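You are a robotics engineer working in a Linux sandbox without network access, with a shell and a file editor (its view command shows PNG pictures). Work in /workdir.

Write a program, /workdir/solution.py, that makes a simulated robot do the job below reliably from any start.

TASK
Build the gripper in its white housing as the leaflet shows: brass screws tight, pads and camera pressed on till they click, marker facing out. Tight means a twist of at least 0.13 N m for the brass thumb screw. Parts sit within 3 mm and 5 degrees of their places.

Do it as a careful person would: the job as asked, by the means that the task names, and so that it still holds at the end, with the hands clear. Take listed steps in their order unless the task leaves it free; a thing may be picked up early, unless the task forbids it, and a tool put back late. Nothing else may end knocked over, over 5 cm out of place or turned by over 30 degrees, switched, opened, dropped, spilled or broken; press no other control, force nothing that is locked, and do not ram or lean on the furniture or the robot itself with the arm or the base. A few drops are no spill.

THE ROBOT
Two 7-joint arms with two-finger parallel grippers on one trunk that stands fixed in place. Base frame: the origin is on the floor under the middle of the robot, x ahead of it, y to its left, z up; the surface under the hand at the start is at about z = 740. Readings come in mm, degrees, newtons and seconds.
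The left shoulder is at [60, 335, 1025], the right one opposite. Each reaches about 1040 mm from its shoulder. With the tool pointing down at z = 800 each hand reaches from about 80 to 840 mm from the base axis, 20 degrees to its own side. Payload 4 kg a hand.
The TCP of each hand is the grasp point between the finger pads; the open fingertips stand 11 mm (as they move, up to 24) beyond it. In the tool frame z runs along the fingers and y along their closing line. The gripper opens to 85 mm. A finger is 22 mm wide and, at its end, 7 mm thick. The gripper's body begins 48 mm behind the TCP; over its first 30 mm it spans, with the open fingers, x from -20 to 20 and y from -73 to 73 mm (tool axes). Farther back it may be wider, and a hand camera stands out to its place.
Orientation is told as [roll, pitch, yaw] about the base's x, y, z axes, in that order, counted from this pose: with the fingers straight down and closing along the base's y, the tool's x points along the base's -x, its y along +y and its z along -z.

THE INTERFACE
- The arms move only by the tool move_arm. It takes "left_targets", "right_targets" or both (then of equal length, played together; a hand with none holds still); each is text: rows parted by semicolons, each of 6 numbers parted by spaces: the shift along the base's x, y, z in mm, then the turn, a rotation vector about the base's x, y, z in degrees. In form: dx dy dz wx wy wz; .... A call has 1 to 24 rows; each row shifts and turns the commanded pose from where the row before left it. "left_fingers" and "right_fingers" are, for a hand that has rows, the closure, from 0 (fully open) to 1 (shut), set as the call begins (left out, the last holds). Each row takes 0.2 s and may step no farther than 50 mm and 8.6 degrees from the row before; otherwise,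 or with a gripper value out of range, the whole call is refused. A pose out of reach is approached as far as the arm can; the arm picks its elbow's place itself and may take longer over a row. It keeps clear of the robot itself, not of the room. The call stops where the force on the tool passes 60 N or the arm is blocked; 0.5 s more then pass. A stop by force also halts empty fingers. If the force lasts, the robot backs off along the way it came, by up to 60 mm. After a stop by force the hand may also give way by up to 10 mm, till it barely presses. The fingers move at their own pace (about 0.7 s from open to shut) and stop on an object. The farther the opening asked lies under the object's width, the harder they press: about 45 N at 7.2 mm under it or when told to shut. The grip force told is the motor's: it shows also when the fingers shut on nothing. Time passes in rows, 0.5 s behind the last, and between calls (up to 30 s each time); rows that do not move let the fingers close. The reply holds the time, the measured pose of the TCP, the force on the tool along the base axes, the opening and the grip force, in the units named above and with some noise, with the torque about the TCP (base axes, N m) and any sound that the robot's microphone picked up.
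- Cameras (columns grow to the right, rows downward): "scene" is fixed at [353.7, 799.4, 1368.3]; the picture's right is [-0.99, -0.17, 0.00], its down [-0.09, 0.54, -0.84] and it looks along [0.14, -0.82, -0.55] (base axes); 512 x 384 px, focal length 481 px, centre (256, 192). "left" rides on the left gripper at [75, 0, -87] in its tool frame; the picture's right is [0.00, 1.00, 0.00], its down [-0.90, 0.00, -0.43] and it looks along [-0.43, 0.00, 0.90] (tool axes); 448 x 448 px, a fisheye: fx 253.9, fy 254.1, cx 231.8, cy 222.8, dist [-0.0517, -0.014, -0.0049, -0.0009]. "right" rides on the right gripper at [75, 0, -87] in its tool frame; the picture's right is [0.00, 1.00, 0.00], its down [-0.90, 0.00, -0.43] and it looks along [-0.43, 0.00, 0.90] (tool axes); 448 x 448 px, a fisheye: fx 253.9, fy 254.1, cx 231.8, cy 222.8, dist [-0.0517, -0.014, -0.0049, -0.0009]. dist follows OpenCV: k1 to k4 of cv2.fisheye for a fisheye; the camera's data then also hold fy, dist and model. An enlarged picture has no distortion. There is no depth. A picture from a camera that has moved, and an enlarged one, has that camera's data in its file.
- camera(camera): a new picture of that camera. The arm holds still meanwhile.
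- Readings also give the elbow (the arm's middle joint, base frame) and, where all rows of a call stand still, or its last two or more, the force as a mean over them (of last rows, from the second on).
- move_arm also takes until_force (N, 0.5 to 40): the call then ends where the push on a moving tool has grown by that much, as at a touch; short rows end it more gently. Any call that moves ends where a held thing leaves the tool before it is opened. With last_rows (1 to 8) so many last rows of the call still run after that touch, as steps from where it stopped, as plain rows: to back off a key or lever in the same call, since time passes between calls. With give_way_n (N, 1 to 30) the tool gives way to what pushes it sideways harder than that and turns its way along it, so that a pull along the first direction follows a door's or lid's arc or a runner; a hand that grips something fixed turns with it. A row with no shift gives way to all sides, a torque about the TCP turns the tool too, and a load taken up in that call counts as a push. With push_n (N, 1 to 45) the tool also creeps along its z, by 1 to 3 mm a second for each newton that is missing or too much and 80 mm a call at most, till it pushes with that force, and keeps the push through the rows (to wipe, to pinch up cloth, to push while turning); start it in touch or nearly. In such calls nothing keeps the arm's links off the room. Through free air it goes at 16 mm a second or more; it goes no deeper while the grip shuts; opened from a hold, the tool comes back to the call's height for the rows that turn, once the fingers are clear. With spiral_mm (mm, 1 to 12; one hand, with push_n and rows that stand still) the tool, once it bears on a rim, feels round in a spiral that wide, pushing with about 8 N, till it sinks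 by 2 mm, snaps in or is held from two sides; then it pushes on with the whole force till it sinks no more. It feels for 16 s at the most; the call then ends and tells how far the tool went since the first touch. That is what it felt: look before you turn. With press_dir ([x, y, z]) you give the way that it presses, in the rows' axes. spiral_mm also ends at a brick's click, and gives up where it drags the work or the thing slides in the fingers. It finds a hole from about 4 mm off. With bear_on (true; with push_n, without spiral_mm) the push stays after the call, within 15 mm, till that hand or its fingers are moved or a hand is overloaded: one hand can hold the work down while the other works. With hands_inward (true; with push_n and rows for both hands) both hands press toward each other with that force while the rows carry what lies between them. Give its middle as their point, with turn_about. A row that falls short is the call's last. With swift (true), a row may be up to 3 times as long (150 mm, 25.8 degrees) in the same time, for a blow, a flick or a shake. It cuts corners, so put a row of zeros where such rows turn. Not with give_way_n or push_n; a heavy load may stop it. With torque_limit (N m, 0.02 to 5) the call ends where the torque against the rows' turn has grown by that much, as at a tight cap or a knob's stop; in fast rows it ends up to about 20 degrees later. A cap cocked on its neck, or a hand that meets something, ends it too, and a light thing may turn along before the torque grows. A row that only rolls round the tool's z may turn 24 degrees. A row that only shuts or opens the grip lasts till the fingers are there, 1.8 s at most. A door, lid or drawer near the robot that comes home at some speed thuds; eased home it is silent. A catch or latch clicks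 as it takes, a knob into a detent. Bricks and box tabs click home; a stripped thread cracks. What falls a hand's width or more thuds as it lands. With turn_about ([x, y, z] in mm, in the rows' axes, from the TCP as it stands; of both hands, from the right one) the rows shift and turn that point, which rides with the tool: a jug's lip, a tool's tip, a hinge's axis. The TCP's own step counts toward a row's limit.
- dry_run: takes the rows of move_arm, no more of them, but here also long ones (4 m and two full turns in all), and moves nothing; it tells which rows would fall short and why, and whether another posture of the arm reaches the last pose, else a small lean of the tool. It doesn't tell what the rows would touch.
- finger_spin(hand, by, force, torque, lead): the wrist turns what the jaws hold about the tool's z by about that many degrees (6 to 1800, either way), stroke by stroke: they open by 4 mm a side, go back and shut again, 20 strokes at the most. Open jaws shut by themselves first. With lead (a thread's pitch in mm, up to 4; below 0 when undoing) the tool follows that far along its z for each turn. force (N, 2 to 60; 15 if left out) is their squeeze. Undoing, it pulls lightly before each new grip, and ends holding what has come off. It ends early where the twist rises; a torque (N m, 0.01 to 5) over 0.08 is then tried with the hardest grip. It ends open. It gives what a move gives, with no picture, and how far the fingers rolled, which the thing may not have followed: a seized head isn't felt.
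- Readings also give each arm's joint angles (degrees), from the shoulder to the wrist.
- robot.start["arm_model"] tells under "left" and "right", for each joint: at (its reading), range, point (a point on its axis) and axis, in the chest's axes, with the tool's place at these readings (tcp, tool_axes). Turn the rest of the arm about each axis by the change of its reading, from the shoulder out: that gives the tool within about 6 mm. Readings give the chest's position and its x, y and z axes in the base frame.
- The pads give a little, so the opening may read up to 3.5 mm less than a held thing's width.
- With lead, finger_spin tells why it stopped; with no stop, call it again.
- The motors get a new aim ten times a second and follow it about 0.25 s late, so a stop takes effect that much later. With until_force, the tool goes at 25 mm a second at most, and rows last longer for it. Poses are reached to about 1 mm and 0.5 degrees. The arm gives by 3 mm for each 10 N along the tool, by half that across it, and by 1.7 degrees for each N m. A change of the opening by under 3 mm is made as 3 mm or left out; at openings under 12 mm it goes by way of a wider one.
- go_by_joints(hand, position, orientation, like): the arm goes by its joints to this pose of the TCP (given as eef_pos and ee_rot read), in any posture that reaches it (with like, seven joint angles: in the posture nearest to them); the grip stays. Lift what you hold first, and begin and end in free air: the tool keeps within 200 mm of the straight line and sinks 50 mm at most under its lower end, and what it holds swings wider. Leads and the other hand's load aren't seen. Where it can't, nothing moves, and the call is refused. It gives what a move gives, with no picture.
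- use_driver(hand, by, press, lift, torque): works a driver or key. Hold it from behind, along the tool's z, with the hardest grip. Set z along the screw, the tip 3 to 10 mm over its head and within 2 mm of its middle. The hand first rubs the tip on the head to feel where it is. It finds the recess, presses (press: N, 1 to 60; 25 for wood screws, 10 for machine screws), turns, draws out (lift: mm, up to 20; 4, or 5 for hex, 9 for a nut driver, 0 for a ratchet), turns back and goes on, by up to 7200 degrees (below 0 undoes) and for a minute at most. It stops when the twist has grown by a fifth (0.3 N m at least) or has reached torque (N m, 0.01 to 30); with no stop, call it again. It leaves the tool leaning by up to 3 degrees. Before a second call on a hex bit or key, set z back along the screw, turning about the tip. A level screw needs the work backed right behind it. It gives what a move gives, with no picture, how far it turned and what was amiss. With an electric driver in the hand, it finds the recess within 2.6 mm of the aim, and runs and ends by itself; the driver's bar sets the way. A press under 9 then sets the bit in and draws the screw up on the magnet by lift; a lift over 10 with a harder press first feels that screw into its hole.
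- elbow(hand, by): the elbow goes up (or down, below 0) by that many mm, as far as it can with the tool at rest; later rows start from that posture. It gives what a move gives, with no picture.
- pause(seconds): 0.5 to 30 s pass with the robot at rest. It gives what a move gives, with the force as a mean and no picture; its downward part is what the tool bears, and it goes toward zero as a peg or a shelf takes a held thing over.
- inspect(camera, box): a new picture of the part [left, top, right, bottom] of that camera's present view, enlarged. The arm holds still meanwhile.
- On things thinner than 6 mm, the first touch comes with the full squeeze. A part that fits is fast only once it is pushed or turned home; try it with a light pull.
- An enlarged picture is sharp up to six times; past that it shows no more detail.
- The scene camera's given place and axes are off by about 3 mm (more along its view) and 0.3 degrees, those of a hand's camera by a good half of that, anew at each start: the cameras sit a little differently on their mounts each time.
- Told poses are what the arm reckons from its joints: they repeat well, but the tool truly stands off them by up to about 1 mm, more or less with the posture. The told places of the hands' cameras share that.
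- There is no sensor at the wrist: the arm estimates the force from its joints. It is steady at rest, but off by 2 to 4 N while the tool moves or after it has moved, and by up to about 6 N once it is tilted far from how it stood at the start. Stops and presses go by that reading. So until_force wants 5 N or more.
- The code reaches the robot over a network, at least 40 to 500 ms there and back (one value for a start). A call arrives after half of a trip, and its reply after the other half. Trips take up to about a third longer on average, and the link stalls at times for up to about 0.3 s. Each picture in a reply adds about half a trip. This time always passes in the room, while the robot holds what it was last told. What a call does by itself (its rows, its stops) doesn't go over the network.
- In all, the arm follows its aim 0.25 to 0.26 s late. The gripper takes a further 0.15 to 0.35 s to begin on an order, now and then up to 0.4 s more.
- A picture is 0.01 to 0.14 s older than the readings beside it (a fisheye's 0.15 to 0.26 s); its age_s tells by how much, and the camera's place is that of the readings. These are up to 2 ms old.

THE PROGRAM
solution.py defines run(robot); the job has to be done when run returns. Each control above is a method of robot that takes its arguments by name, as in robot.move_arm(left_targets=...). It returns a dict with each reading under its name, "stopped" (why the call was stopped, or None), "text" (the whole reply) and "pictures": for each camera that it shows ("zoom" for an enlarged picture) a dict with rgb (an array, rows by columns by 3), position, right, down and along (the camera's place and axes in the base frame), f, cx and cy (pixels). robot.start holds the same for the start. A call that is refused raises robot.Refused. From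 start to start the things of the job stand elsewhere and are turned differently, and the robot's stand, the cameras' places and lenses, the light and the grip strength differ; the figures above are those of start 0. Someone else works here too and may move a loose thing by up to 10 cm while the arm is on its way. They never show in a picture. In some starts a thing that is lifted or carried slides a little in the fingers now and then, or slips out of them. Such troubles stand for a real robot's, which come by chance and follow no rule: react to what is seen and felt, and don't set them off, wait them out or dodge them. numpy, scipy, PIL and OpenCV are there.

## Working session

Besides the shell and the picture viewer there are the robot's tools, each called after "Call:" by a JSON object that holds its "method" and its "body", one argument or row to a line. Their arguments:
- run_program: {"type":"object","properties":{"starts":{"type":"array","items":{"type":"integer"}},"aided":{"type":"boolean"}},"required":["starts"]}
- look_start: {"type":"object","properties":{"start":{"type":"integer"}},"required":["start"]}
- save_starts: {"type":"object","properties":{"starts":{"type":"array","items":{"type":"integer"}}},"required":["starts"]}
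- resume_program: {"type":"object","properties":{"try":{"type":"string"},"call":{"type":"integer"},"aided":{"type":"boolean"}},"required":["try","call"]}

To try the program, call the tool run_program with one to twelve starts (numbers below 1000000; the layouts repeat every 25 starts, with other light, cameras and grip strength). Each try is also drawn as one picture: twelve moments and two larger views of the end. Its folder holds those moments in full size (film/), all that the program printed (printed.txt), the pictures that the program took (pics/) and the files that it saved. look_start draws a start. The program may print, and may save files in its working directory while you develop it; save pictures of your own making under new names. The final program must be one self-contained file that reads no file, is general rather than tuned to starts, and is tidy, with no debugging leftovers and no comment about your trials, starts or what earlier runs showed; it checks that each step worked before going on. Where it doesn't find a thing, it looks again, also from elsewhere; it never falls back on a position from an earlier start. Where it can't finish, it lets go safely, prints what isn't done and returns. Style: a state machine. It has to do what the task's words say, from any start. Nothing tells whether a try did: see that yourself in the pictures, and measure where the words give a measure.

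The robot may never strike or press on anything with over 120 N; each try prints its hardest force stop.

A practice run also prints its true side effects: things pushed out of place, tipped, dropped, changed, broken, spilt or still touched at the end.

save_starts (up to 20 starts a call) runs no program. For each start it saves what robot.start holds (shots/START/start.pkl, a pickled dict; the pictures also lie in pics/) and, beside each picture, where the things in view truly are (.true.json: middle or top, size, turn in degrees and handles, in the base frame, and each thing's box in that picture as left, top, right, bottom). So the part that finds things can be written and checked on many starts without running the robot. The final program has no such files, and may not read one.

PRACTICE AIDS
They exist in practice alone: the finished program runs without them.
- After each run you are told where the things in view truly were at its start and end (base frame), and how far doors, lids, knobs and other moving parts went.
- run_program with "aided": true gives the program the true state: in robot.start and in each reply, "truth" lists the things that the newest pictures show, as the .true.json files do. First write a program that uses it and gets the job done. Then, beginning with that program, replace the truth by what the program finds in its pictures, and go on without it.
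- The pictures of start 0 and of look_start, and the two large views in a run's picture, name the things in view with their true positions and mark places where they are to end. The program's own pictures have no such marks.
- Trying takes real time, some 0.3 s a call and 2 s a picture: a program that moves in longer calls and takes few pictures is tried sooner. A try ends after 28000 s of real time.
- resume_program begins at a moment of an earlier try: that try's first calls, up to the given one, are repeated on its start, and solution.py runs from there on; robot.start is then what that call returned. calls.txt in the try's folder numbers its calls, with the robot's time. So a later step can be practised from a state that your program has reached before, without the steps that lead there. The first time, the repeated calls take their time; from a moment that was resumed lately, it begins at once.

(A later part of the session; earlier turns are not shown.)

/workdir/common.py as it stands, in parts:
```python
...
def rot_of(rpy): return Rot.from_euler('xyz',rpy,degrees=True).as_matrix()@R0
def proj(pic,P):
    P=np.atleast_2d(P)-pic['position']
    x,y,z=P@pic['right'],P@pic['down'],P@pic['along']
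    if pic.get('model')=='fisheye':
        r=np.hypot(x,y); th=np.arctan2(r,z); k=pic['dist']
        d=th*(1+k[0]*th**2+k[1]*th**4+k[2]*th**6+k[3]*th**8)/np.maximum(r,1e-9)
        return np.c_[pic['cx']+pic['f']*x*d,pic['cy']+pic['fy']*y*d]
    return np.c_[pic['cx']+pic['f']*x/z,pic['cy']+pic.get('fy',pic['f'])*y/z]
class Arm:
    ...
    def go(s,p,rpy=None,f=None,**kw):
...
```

Call:
{"method": "run_program", "body": {
  "starts": [0]
}}

```text
start 0: the program ran to its end; ended at 5 s after 8 calls; force stops 0; side effects: none; picture: runs/003_start0/film.png
truly, at the start (base frame, mm): gripper motor middle [714.0, 12.0, 764.0], turned -60.0 degrees; brass pinion middle [494.0, 233.0, 750.0], turned -41.0 degrees; toothed jaw middle [624.0, 140.0, 773.0], turned -140.0 degrees; toothed jaw middle [375.0, 55.0, 773.0], turned 6.0 degrees; gripper cover middle [699.0, -199.0, 754.0], turned -88.0 degrees; marker plate middle [510.0, 63.0, 774.0], turned -101.0 degrees; finger pad middle [424.0, -153.0, 751.0], turned 45.0 degrees; finger pad middle [693.0, -52.0, 751.0], turned -46.0 degrees; brass thumb screw middle [472.0, -20.0, 753.0], turned 54.0 degrees; brass thumb screw middle [633.0, 70.0, 753.0], turned -56.0 degrees; wrist camera middle [526.0, 306.0, 753.0], turned -108.0 degrees; cover screw holder middle [585.0, -200.0, 747.0], turned -90.0 degrees; marker plate holder middle [510.0, 63.0, 747.0], turned -101.0 degrees; cover rest middle [699.0, -199.0, 746.0], turned -88.0 degrees; white home button middle [505.0, 355.0, 747.0], turned -90.0 degrees; marker tile middle [575.0, 385.0, 747.0], turned -78.0 degrees
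truly, at the end (base frame, mm): gripper motor middle [714.0, 12.0, 764.0], turned -60.0 degrees; brass pinion middle [494.0, 233.0, 750.0], turned -41.0 degrees; toothed jaw middle [624.0, 140.0, 773.0], turned -140.0 degrees; toothed jaw middle [375.0, 55.0, 773.0], turned 6.0 degrees; gripper cover middle [699.0, -199.0, 754.0], turned -88.0 degrees; marker plate middle [510.0, 63.0, 774.0], turned -101.0 degrees; finger pad middle [424.0, -153.0, 751.0], turned 45.0 degrees; finger pad middle [693.0, -52.0, 751.0], turned -46.0 degrees; brass thumb screw middle [472.0, -20.0, 753.0], turned 54.0 degrees; brass thumb screw middle [633.0, 70.0, 753.0], turned -56.0 degrees; wrist camera middle [526.0, 306.0, 753.0], turned -108.0 degrees; gripper leaflet middle [859.0, -10.0, 873.0], turned -91.0 degrees; marker plate holder middle [510.0, 63.0, 747.0], turned -101.0 degrees; white home button middle [505.0, 355.0, 747.0], turned -90.0 degrees; black grip button middle [505.0, 415.0, 747.0], turned -90.0 degrees; cover screw holder middle [585.0, -200.0, 747.0], turned -90.0 degrees
ht_force', 'right_wrist_torque', 'right_opening', 'right_finger_force', 'right_joint angles', 'right_elbow', "left joints allow a turn about the tool's z of", 'chest position', 'chest axes', 'pictures']) dict_keys([])
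clock: 4.5
left_eef_pos: [399.4, 350.0, 1050.6]
left_ee_rot: [0.0, 0.0, 0.1]
left_force: [0.6, 1.0, 1.8]
left_wrist_torque: [-0.32, 0.21, 0.03]
left_opening: 85.1
left_finger_force: 0.0
left_joint angles: [-47.4, 9.3, -50.5, 99.3, 7.4, 74.9, 175.3]
left_elbow: [96.9, 382.0, 1441.2]
right_eef_pos: [640.8, -0.8, 999.9]
right_ee_rot: [0.3, -30.0, -0.1]
right_force: [-2.3, -0.1, -1.1]
right_wrist_torque: [0.0, -0.47, -0.09]
right_opening: 85.1
right_finger_force: 0.1
right_joint angles: [19.6, 39.1, -33.6, 73.3, 49.4, 57.7, 115.0]
right_elbow: [309.0, -248.2, 1353.8]
right joints allow a turn about the tool's z of: [360.0, -70.0]
chest position: [0.2, -0.2, 1025.0]
chest axes: [[1.0, 0.0, 0.0], [0.0, 1.0, 0.0], [0.0, 0.0, 1.0]]
taken
0.99 times; it has an f, cx and cy of its own {'position': array([ 5.3260e+02, -8.0000e-01,  1.0364e+03]), 'right': array([-0.0017,  1.    ,  0.0049]), 'down': array([ 0.5658, -0.0031,  0.8246]), 'along': array([ 0.8246,  0.0042, -0.5657]), 'f': 252.1, 'cx': 228.4, 'cy': 311.4, 'age_s': 0.231} (448, 448, 3)
2.52 times; it has an f, cx and cy of its own {'position': array([ 5.3260e+02, -7.0000e-01,  1.0364e+03]), 'right': array([-0.0018,  1.    ,  0.0048]), 'down': array([ 0.5659, -0.003 ,  0.8245]), 'along': array([ 0.8245,  0.0042, -0.5657]), 'f': 638.8, 'cx': 447.8, 'cy': 480.0, 'age_s': 0.238} (448, 448, 3)
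2.54 times; it has an f, cx and cy of its own {'position': array([ 5.3250e+02, -7.0000e-01,  1.0363e+03]), 'right': array([-0.0018,  1.    ,  0.0048]), 'down': array([ 0.5659, -0.0029,  0.8245]), 'along': array([ 0.8245,  0.0042, -0.5658]), 'f': 645.3, 'cx': 10.5, 'cy': 480.2, 'age_s': 0.248} (448, 448, 3)
2.84 times; it has an f, cx and cy of its own {'position': array([ 5.3250e+02, -7.0000e-01,  1.0363e+03]), 'right': array([-0.0018,  1.    ,  0.0047]), 'down': array([ 0.5659, -0.0029,  0.8245]), 'along': array([ 0.8245,  0.0041, -0.5658]), 'f': 722.2, 'cx': 452.9, 'cy': 109.6, 'age_s': 0.258} (448, 448, 3)
2.88 times; it has an f, cx and cy of its own {'position': array([ 5.3250e+02, -7.0000e-01,  1.0363e+03]), 'right': array([-0.0018,  1.    ,  0.0047]), 'down': array([ 0.566 , -0.0029,  0.8245]), 'along': array([ 0.8245,  0.0041, -0.5659]), 'f': 730.5, 'cx': 5.4, 'cy': 109.3, 'age_s': 0.235} (448, 448, 3)
```

```bash
cd /workdir; ls runs/003_start0 runs/003_start0/pics; cat runs/003_start0/calls.txt; cat runs/003_start0/printed.txt | head -30; cat > mont.py <<'EOF'
import sys,glob
from PIL import Image, ImageDraw
def mont(files,out,cols=3,scale=1.0):
    ims=[Image.open(f).convert('RGB') for f in files]
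    w=int(max(i.width for i in ims)*scale); h=int(max(i.height for i in ims)*scale)
    W=Image.new('RGB',(w*cols,h*((len(ims)+cols-1)//cols)))
    for k,(f,im) in enumerate(zip(files,ims)):
        im=im.resize((int(im.width*scale),int(im.height*scale)),Image.LANCZOS)
        ImageDraw.Draw(im).text((3,3),f.split('/')[-1],fill=(255,255,0))
        W.paste(im,(w*(k%cols),h*(k//cols)))
    W.save(out)
if __name__=='__main__':
    mont(sys.argv[4:],sys.argv[1],int(sys.argv[2]),float(sys.argv[3]))
EOF
python3 mont.py my/m.png 3 1.3 $(ls runs/003_start0/pics/*.png | grep -v 000_)
```

```text
runs/003_start0:
calls.txt
film
film.png
pics
printed.txt
solution.py

runs/003_start0/pics:
000_left.json
000_left.png
000_right.json
000_right.png
000_scene.json
000_scene.png
003_right.json
003_right.png
004_zoom.json
004_zoom.png
005_zoom.json
005_zoom.png
006_zoom.json
006_zoom.png
007_zoom.json
007_zoom.png
009_zoom.json
009_zoom.png
1 2.0 s move_arm
2 4.5 s move_arm
3 4.6 s camera
4 4.7 s inspect
5 4.9 s inspect
6 5.0 s inspect
7 5.1 s inspect
8 5.2 s inspect
clock: 2.0
left_eef_pos: [399.4, 350.3, 1050.5]
left_ee_rot: [-0.2, -0.1, 0.1]
left_force: [0.6, 1.7, 1.0]
left_wrist_torque: [-0.29, 0.15, -0.07]
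left_opening: 85.1
left_finger_force: 0.0
left_joint angles: [-47.7, 9.3, -50.7, 99.3, 7.3, 74.8, 175.5]
left_elbow: [96.9, 382.0, 1441.2]
right_eef_pos: [509.9, -187.1, 1021.9]
right_ee_rot: [0.0, 0.1, 0.0]
right_force: [-0.3, -0.1, -0.1]
right_wrist_torque: [0.03, -0.19, -0.17]
right_opening: 85.1
right_finger_force: 0.1
right_joint angles: [-10.7, 30.8, -47.2, 79.8, 22.4, 79.1, 143.4]
right_elbow: [265.9, -376.0, 1389.1]
left joints allow a turn about the tool's z of: [0.0, -350.0]
chest position: [0.2, -0.2, 1025.0]
chest axes: [[1.0, 0.0, 0.0], [0.0, 1.0, 0.0], [0.0, 0.0, 1.0]]
dict_keys(['stopped', 'text', 'clock', 'left_eef_pos', 'left_ee_rot', 'left_force', 'left_wrist_torque', 'left_opening', 'left_finger_force', 'left_joint angles', 'left_elbow', 'right_eef_pos', 'right_ee_rot', 'right_force', 'right_wrist_torque', 'right_opening', 'right_finger_force', 'right_joint angles', 'right_elbow', "left joints allow a turn about the tool's z of", 'chest position', 'chest axes', 'pictures']) dict_keys([])
clock: 4.5
left_eef_pos: [399.4, 350.0, 1050.6]
left_ee_rot: [0.0, 0.0, 0.1]
left_force: [0.6, 1.0, 1.8]
left_wrist_torque: [-0.32, 0.21, 0.03]
left_opening: 85.1
left_finger_force: 0.0
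left_joint angles: [-47.4, 9.3, -50.5, 99.3, 7.4, 74.9, 175.3]
left_elbow: [96.9, 382.0, 1441.2]
```

View /workdir/my/m.png

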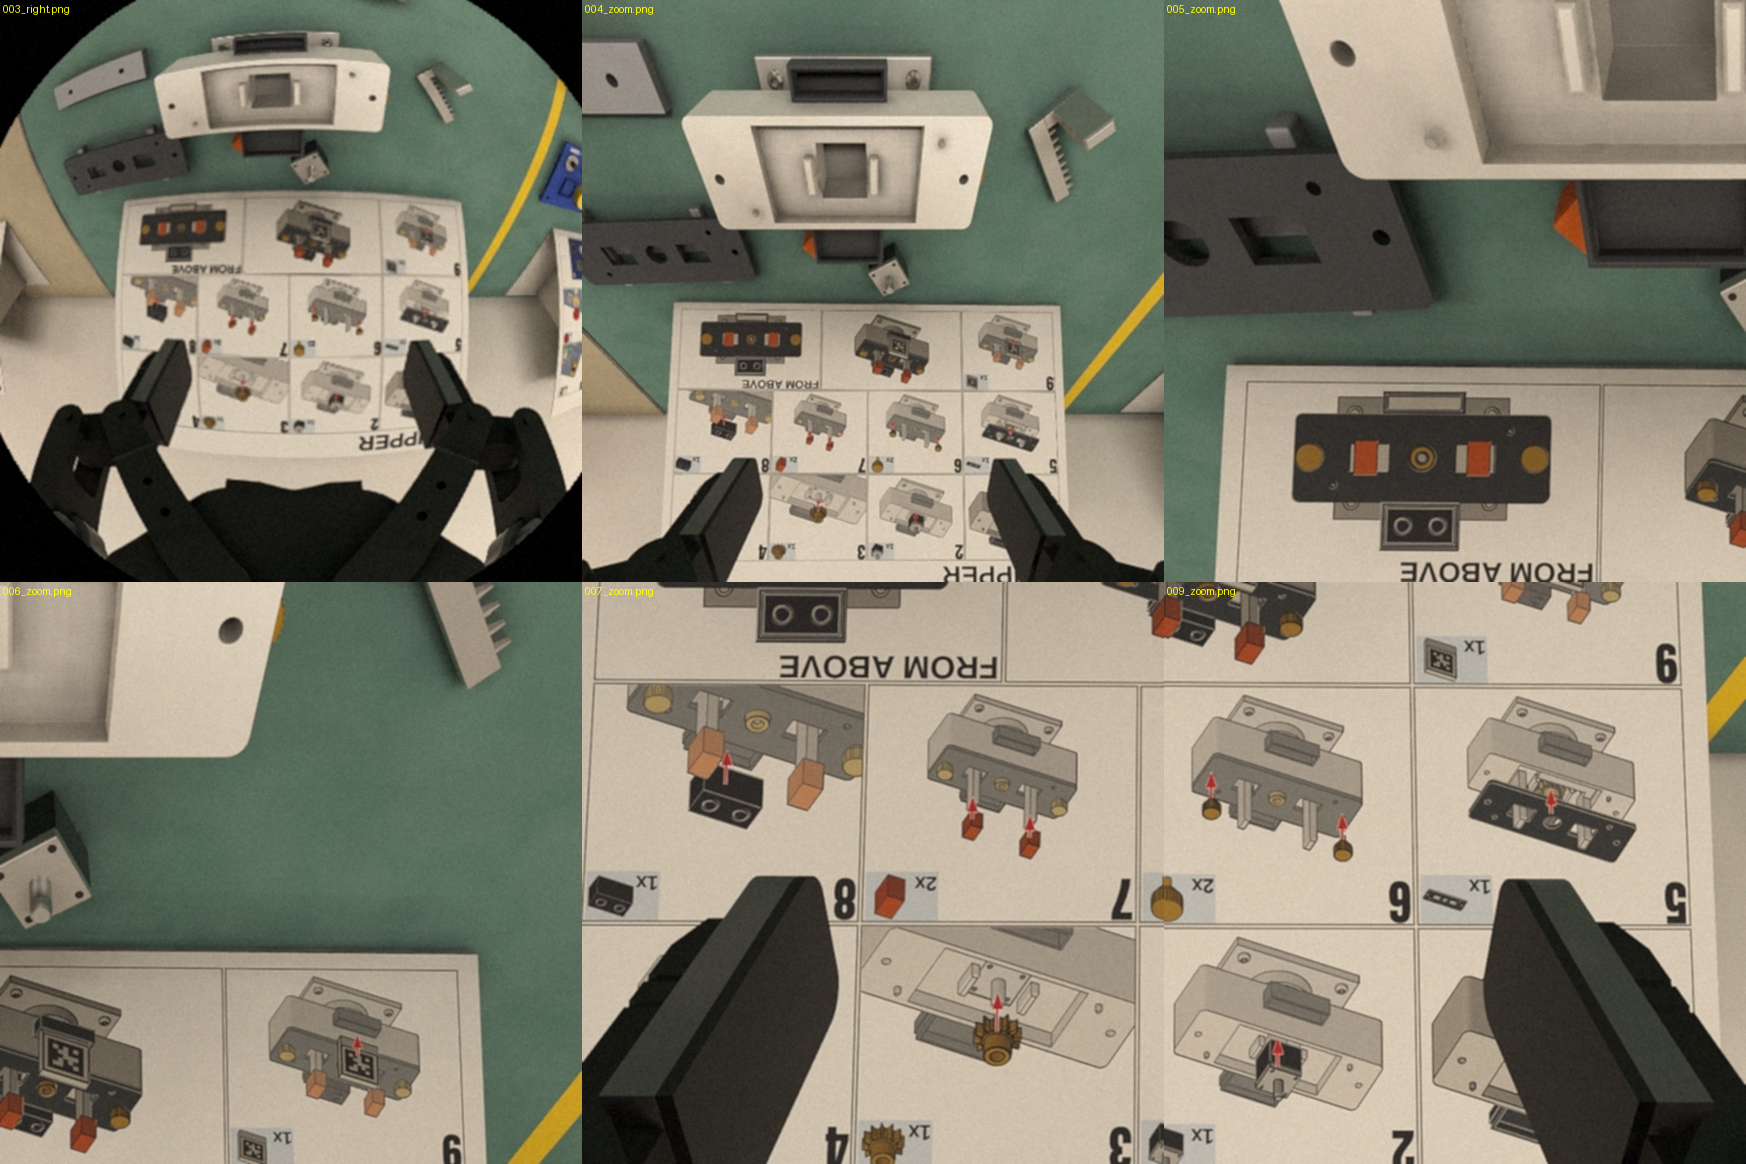

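```bash
cd /workdir; cat >> common.py <<'EOF'
def campose(arm):
    r=arm.last; R=rot_of(r[arm.side+'_ee_rot']); p=np.array(r[arm.side+'_eef_pos'])
    s=arm.r.start['pictures'][arm.side]
    return dict(position=p+R@[75,0,-87],right=R@[0,1,0],down=R@[-.9026,0,-.4305],along=R@[-.4305,0,.9026],f=s['f'],fy=s['fy'],cx=s['cx'],cy=s['cy'],dist=s['dist'],model='fisheye')
def zoom(arm,P,rad):
    c=campose(arm); u=proj(c,np.array(P,float))[0]
    h=rad/np.linalg.norm(np.array(P)-c['position'])*c['f']
    box=[int(max(0,u[0]-h)),int(max(0,u[1]-h)),int(min(448,u[0]+h)),int(min(448,u[1]+h))]
    r=arm.r.inspect(camera=arm.side,box=box); print(box,r['text'])
    return r['pictures']['zoom']
EOF
cat common.py > solution.py; cat >> solution.py <<'EOF'
def run(robot):
    L=Arm(robot,'left'); R=Arm(robot,'right')
    r=L.go([400,350,1050])
    r=R.go([680,-10,1080],[0,-50,0]); print(r['text'])
    r=robot.camera(camera='right')
    up=np.array([0.5,0,0.866])
    for j in (70,-12,-95):
        for i in (135,45,-45,-135):
            zoom(R,np.array([859,-10+i,873])+j*up,55)
EOF
```

```text
(no output)
```

Call:
{"method": "run_program", "body": {
  "starts": [0]
}}

```text
start 0: the program ran to its end; ended at 6 s after 15 calls; force stops 0; side effects: none; picture: runs/004_start0/film.png
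truly, at the start (base frame, mm): gripper motor middle [714.0, 12.0, 764.0], turned -60.0 degrees; brass pinion middle [494.0, 233.0, 750.0], turned -41.0 degrees; toothed jaw middle [624.0, 140.0, 773.0], turned -140.0 degrees; toothed jaw middle [375.0, 55.0, 773.0], turned 6.0 degrees; gripper cover middle [699.0, -199.0, 754.0], turned -88.0 degrees; marker plate middle [510.0, 63.0, 774.0], turned -101.0 degrees; finger pad middle [424.0, -153.0, 751.0], turned 45.0 degrees; finger pad middle [693.0, -52.0, 751.0], turned -46.0 degrees; brass thumb screw middle [472.0, -20.0, 753.0], turned 54.0 degrees; brass thumb screw middle [633.0, 70.0, 753.0], turned -56.0 degrees; wrist camera middle [526.0, 306.0, 753.0], turned -108.0 degrees; cover screw holder middle [585.0, -200.0, 747.0], turned -90.0 degrees; marker plate holder middle [510.0, 63.0, 747.0], turned -101.0 degrees; cover rest middle [699.0, -199.0, 746.0], turned -88.0 degrees; white home button middle [505.0, 355.0, 747.0], turned -90.0 degrees; marker tile middle [575.0, 385.0, 747.0], turned -78.0 degrees
truly, at the end (base frame, mm): gripper motor middle [714.0, 12.0, 764.0], turned -60.0 degrees; brass pinion middle [494.0, 233.0, 750.0], turned -41.0 degrees; toothed jaw middle [624.0, 140.0, 773.0], turned -140.0 degrees; toothed jaw middle [375.0, 55.0, 773.0], turned 6.0 degrees; gripper cover middle [699.0, -199.0, 754.0], turned -88.0 degrees; marker plate middle [510.0, 63.0, 774.0], turned -101.0 degrees; finger pad middle [424.0, -153.0, 751.0], turned 45.0 degrees; finger pad middle [693.0, -52.0, 751.0], turned -46.0 degrees; brass thumb screw middle [472.0, -20.0, 753.0], turned 54.0 degrees; brass thumb screw middle [633.0, 70.0, 753.0], turned -56.0 degrees; wrist camera middle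 [526.0, 306.0, 753.0], turned -108.0 degrees; gripper leaflet middle [859.0, -10.0, 873.0], turned -91.0 degrees; white home button middle [505.0, 355.0, 747.0], turned -90.0 degrees; black grip button middle [505.0, 415.0, 747.0], turned -90.0 degrees; green run button middle [505.0, 475.0, 747.0], turned -90.0 degrees; marker tile middle [575.0, 385.0, 747.0], turned -78.0 degrees
clock: 4.0
left_eef_pos: [399.9, 350.2, 1050.5]
left_ee_rot: [0.0, 0.0, 0.1]
left_force: [-0.3, 0.3, 0.7]
left_wrist_torque: [-0.15, 0.01, -0.09]
left_opening: 85.1
left_finger_force: 0.0
left_joint angles: [-47.7, 9.4, -50.9, 99.2, 7.6, 74.9, 175.1]
left_elbow: [98.1, 382.8, 1441.0]
right_eef_pos: [680.3, -9.8, 1079.8]
right_ee_rot: [-0.2, -49.7, 0.0]
right_force: [-2.6, -0.5, -0.9]
right_wrist_torque: [-0.08, -0.44, 0.0]
right_opening: 85.1
right_finger_force: 0.1
right_joint angles: [23.5, 32.3, -27.2, 80.5, 67.9, 49.2, 99.5]
right_elbow: [265.9, -247.1, 1382.0]
right joints allow a turn about the tool's z of: [360.0, -80.0]
chest position: [0.2, -0.2, 1025.0]
chest axes: [[1.0, 0.0, 0.0], [0.0, 1.0, 0.0], [0.0, 0.0, 1.0]]
[286, 148, 359, 221] 4.85 times; it has an f, cx and cy of its own
[225, 144, 302, 221] 5.42 times; it has an f, cx and cy of its own
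[162, 144, 239, 221] 5.42 times; it has an f, cx and cy of its own
[105, 148, 177, 220] 4.92 times; it has an f, cx and cy of its own
[287, 94, 360, 166] 4.22 times; it has an f, cx and cy of its own
[225, 87, 302, 164] 4.51 times; it has an f, cx and cy of its own
[161, 87, 238, 164] 4.50 times; it has an f, cx and cy of its own
[104, 93, 176, 166] 4.19 times; it has an f, cx and cy of its own
[287, 44, 356, 114] 3.05 times; it has an f, cx and cy of its own
[226, 36, 300, 109] 3.43 times; it has an f, cx and cy of its own
[164, 36, 237, 109] 3.43 times; it has an f, cx and cy of its own
[107, 44, 177, 114] 3.04 times; it has an f, cx and cy of its own
```

```bash
cd /workdir; d=$(ls -d runs/* | tail -1); python3 mont.py my/m.png 4 1.0 $(ls -r $d/pics/*zoom.png); python3 -c "
from PIL import Image
import glob
fs=sorted(glob.glob('$d/pics/*zoom.png'))
W=Image.new('RGB',(448*4,448*3))
for k,f in enumerate(fs): W.paste(Image.open(f).rotate(180),(448*(k%4),448*(k//4)))
W.save('my/m.png')"
```

```text
(no output)
```

View /workdir/my/m.png

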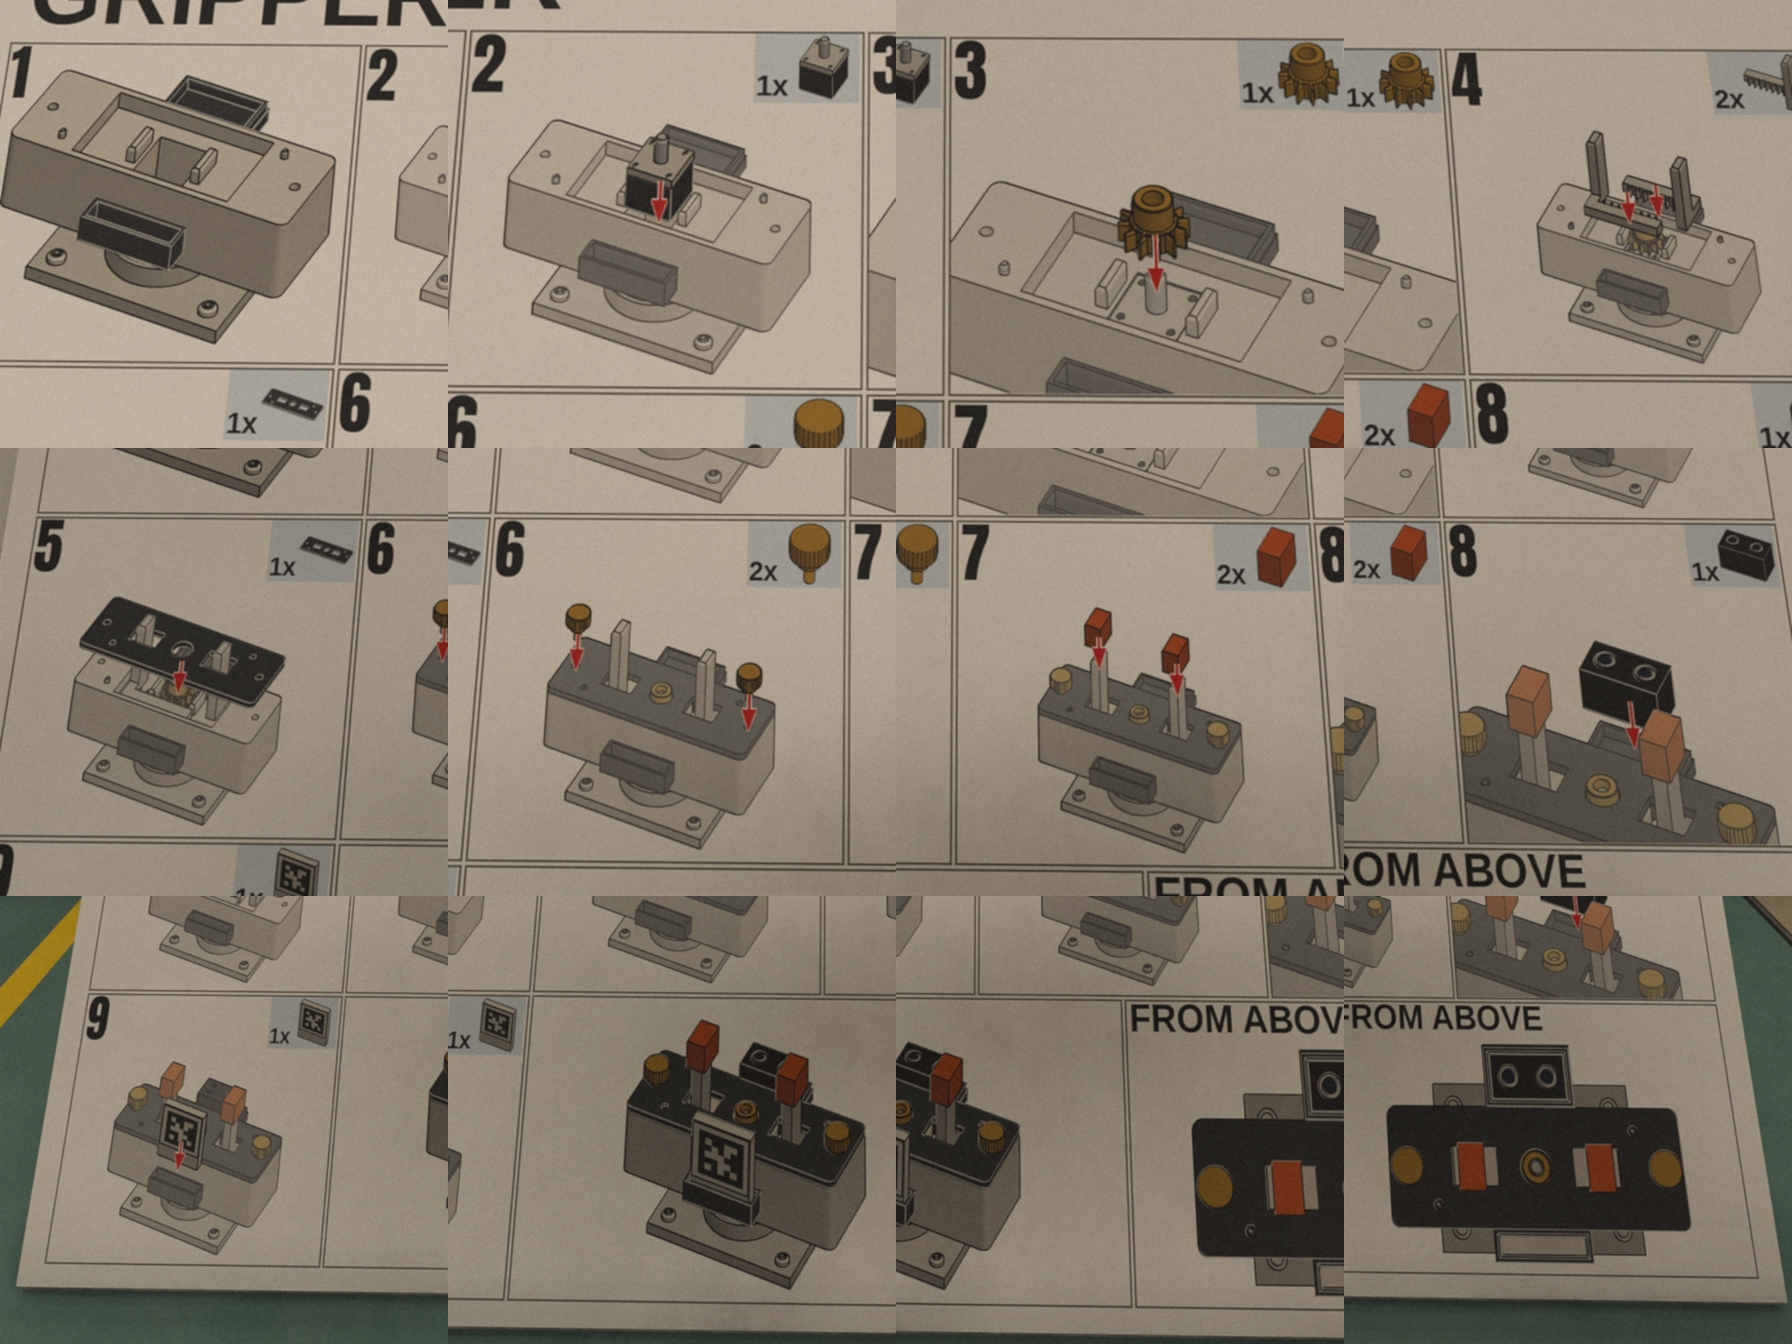

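```bash
cd /workdir; cat >> common.py <<'EOF'
def view(arm,P,dist,rpy,f=None):
    R=rot_of(rpy); ax=R@np.array([-.4305,0,.9026])
    a=np.radians(12); ax=R@np.array([-np.sin(np.radians(25.5)-a),0,np.cos(np.radians(25.5)-a)])
    cam=np.array(P)-dist*ax
    return arm.go(cam-R@[75,0,-87],rpy,f)
EOF
cat common.py > solution.py; cat >> solution.py <<'EOF'
def run(robot):
    L=Arm(robot,'left'); R=Arm(robot,'right')
    r=L.go([400,400,1050])
    r=R.go([700,-130,1060],[0,-50,0])
    up=np.array([0.5,0,0.866])
    zoom(R,np.array([859,-145,873])+60*up,32)
    zoom(R,np.array([859,-180,873])+105*up,25)
    zoom(R,np.array([859,-130,873])-100*up,50)
    H=[610,0,810]
    for rpy in ([0,13,0],[0,-15,0],[0,35,0],[25,13,0],[-25,13,0]):
        view(R,H,230,rpy); zoom(R,H,95); zoom(R,H,50)
    for P,rad in (([375,55,770],45),([472,-20,753],22),([424,-153,751],22),([510,63,774],45),([699,-199,754],90)):
        for rpy in ([0,13,0],[0,-25,0],[30,13,0]):
            view(R,P,230,rpy); zoom(R,P,rad)
    R.go([500,-200,1000],[0,0,0])
    for P,rad in (([714,12,764],35),([494,233,750],22),([526,306,753],30),([624,140,773],45)):
        for rpy in ([0,13,0],[0,-25,0] if P[0]<700 else [-30,0,0],[-30,13,0]):
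            view(L,P,230,rpy); zoom(L,P,rad)
EOF
```

```text
(no output)
```

Call:
{"method": "run_program", "body": {
  "starts": [0]
}}

```text
start 0: the program ran to its end; ended at 81 s after 75 calls; force stops 0; side effects: none; picture: runs/005_start0/film.png
truly, at the start (base frame, mm): gripper motor middle [714.0, 12.0, 764.0], turned -60.0 degrees; brass pinion middle [494.0, 233.0, 750.0], turned -41.0 degrees; toothed jaw middle [624.0, 140.0, 773.0], turned -140.0 degrees; toothed jaw middle [375.0, 55.0, 773.0], turned 6.0 degrees; gripper cover middle [699.0, -199.0, 754.0], turned -88.0 degrees; marker plate middle [510.0, 63.0, 774.0], turned -101.0 degrees; finger pad middle [424.0, -153.0, 751.0], turned 45.0 degrees; finger pad middle [693.0, -52.0, 751.0], turned -46.0 degrees; brass thumb screw middle [472.0, -20.0, 753.0], turned 54.0 degrees; brass thumb screw middle [633.0, 70.0, 753.0], turned -56.0 degrees; wrist camera middle [526.0, 306.0, 753.0], turned -108.0 degrees; cover screw holder middle [585.0, -200.0, 747.0], turned -90.0 degrees; marker plate holder middle [510.0, 63.0, 747.0], turned -101.0 degrees; cover rest middle [699.0, -199.0, 746.0], turned -88.0 degrees; white home button middle [505.0, 355.0, 747.0], turned -90.0 degrees; marker tile middle [575.0, 385.0, 747.0], turned -78.0 degrees
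truly, at the end (base frame, mm): gripper motor middle [714.0, 12.0, 764.0], turned -60.0 degrees; brass pinion middle [494.0, 233.0, 750.0], turned -41.0 degrees; toothed jaw middle [624.0, 140.0, 773.0], turned -140.0 degrees; toothed jaw middle [375.0, 55.0, 773.0], turned 6.0 degrees; gripper cover middle [699.0, -199.0, 754.0], turned -88.0 degrees; marker plate middle [510.0, 63.0, 774.0], turned -101.0 degrees; finger pad middle [424.0, -153.0, 751.0], turned 45.0 degrees; brass thumb screw middle [472.0, -20.0, 753.0], turned 54.0 degrees; brass thumb screw middle [633.0, 70.0, 753.0], turned -56.0 degrees; wrist camera middle [526.0, 306.0, 753.0], turned -108.0 degrees; marker tile middle [575.0, 385.0, 747.0], turned -78.0 degrees; white home button middle [505.0, 355.0, 747.0], turned -90.0 degrees; black grip button middle [505.0, 415.0, 747.0], turned -90.0 degrees; blue box lid middle [685.0, 410.0, 756.0], turned -90.0 degrees; red stop mushroom middle [575.0, 465.0, 754.0], turned -90.0 degrees; green run button middle [505.0, 475.0, 747.0], turned -90.0 degrees
3 times; it has an f, cx and cy of its own
[153, 35, 354, 236] 1.47 times; it has an f, cx and cy of its own
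[200, 82, 306, 188] 3.37 times; it has an f, cx and cy of its own
[152, 25, 357, 230] 1.34 times; it has an f, cx and cy of its own
[200, 73, 309, 181] 3.18 times; it has an f, cx and cy of its own
[151, 36, 362, 247] 1.39 times; it has an f, cx and cy of its own
[201, 86, 312, 197] 3.27 times; it has an f, cx and cy of its own
[142, 22, 339, 219] 1.43 times; it has an f, cx and cy of its own
[189, 69, 293, 172] 3.32 times; it has an f, cx and cy of its own
[160, 29, 369, 237] 1.30 times; it has an f, cx and cy of its own
[210, 78, 319, 188] 3.15 times; it has an f, cx and cy of its own
[208, 77, 303, 172] 3.62 times; it has an f, cx and cy of its own
[208, 44, 301, 137] 3.06 times; it has an f, cx and cy of its own
[192, 73, 285, 166] 3.72 times; it has an f, cx and cy of its own
[232, 101, 279, 147] 6.58 times; it has an f, cx and cy of its own
[232, 68, 277, 113] 6.58 times; it has an f, cx and cy of its own
[216, 97, 262, 143] 6.58 times; it has an f, cx and cy of its own
[232, 101, 279, 148] 6.58 times; it has an f, cx and cy of its own
[232, 89, 279, 136] 6.58 times; it has an f, cx and cy of its own
[212, 107, 255, 151] 6.58 times; it has an f, cx and cy of its own
[210, 85, 302, 177] 3.87 times; it has an f, cx and cy of its own
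[209, 65, 304, 160] 3.41 times; it has an f, cx and cy of its own
[191, 84, 280, 173] 4.07 times; it has an f, cx and cy of its own
[165, 39, 348, 221] 1.65 times; it has an f, cx and cy of its own
[162, 17, 353, 207] 1.33 times; it has an f, cx and cy of its own
[146, 39, 324, 217] 1.78 times; it has an f, cx and cy of its own
[119, 211, 179, 271] 6.34 times; it has an f, cx and cy of its own
[157, 186, 210, 238] 6.58 times; it has an f, cx and cy of its own
[147, 196, 201, 250] 6.58 times; it has an f, cx and cy of its own
[131, 222, 168, 259] 6.58 times; it has an f, cx and cy of its own
[140, 180, 174, 214] 6.58 times; it has an f, cx and cy of its own
[156, 205, 190, 239] 6.58 times; it has an f, cx and cy of its own
[123, 216, 174, 267] 6.58 times; it has an f, cx and cy of its own
[134, 175, 180, 221] 6.58 times; it has an f, cx and cy of its own
[151, 198, 197, 245] 6.58 times; it has an f, cx and cy of its own
[109, 202, 186, 279] 4.86 times; it has an f, cx and cy of its own
[122, 164, 191, 233] 5.58 times; it has an f, cx and cy of its own
[139, 187, 208, 256] 5.98 times; it has an f, cx and cy of its own
```

```bash
cd /workdir; d=$(ls -d runs/* | tail -1); fs=($(ls $d/pics/*zoom.png)); echo ${#fs[@]}; python3 mont.py my/m0.png 3 1.3 ${fs[@]:0:3};  python3 mont.py my/m1.png 4 1.0 ${fs[@]:3:10}; python3 mont.py my/m2.png 4 1.0 ${fs[@]:13:15}; python3 mont.py my/m3.png 4 1.0 ${fs[@]:28:12}
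```

```text
40
```

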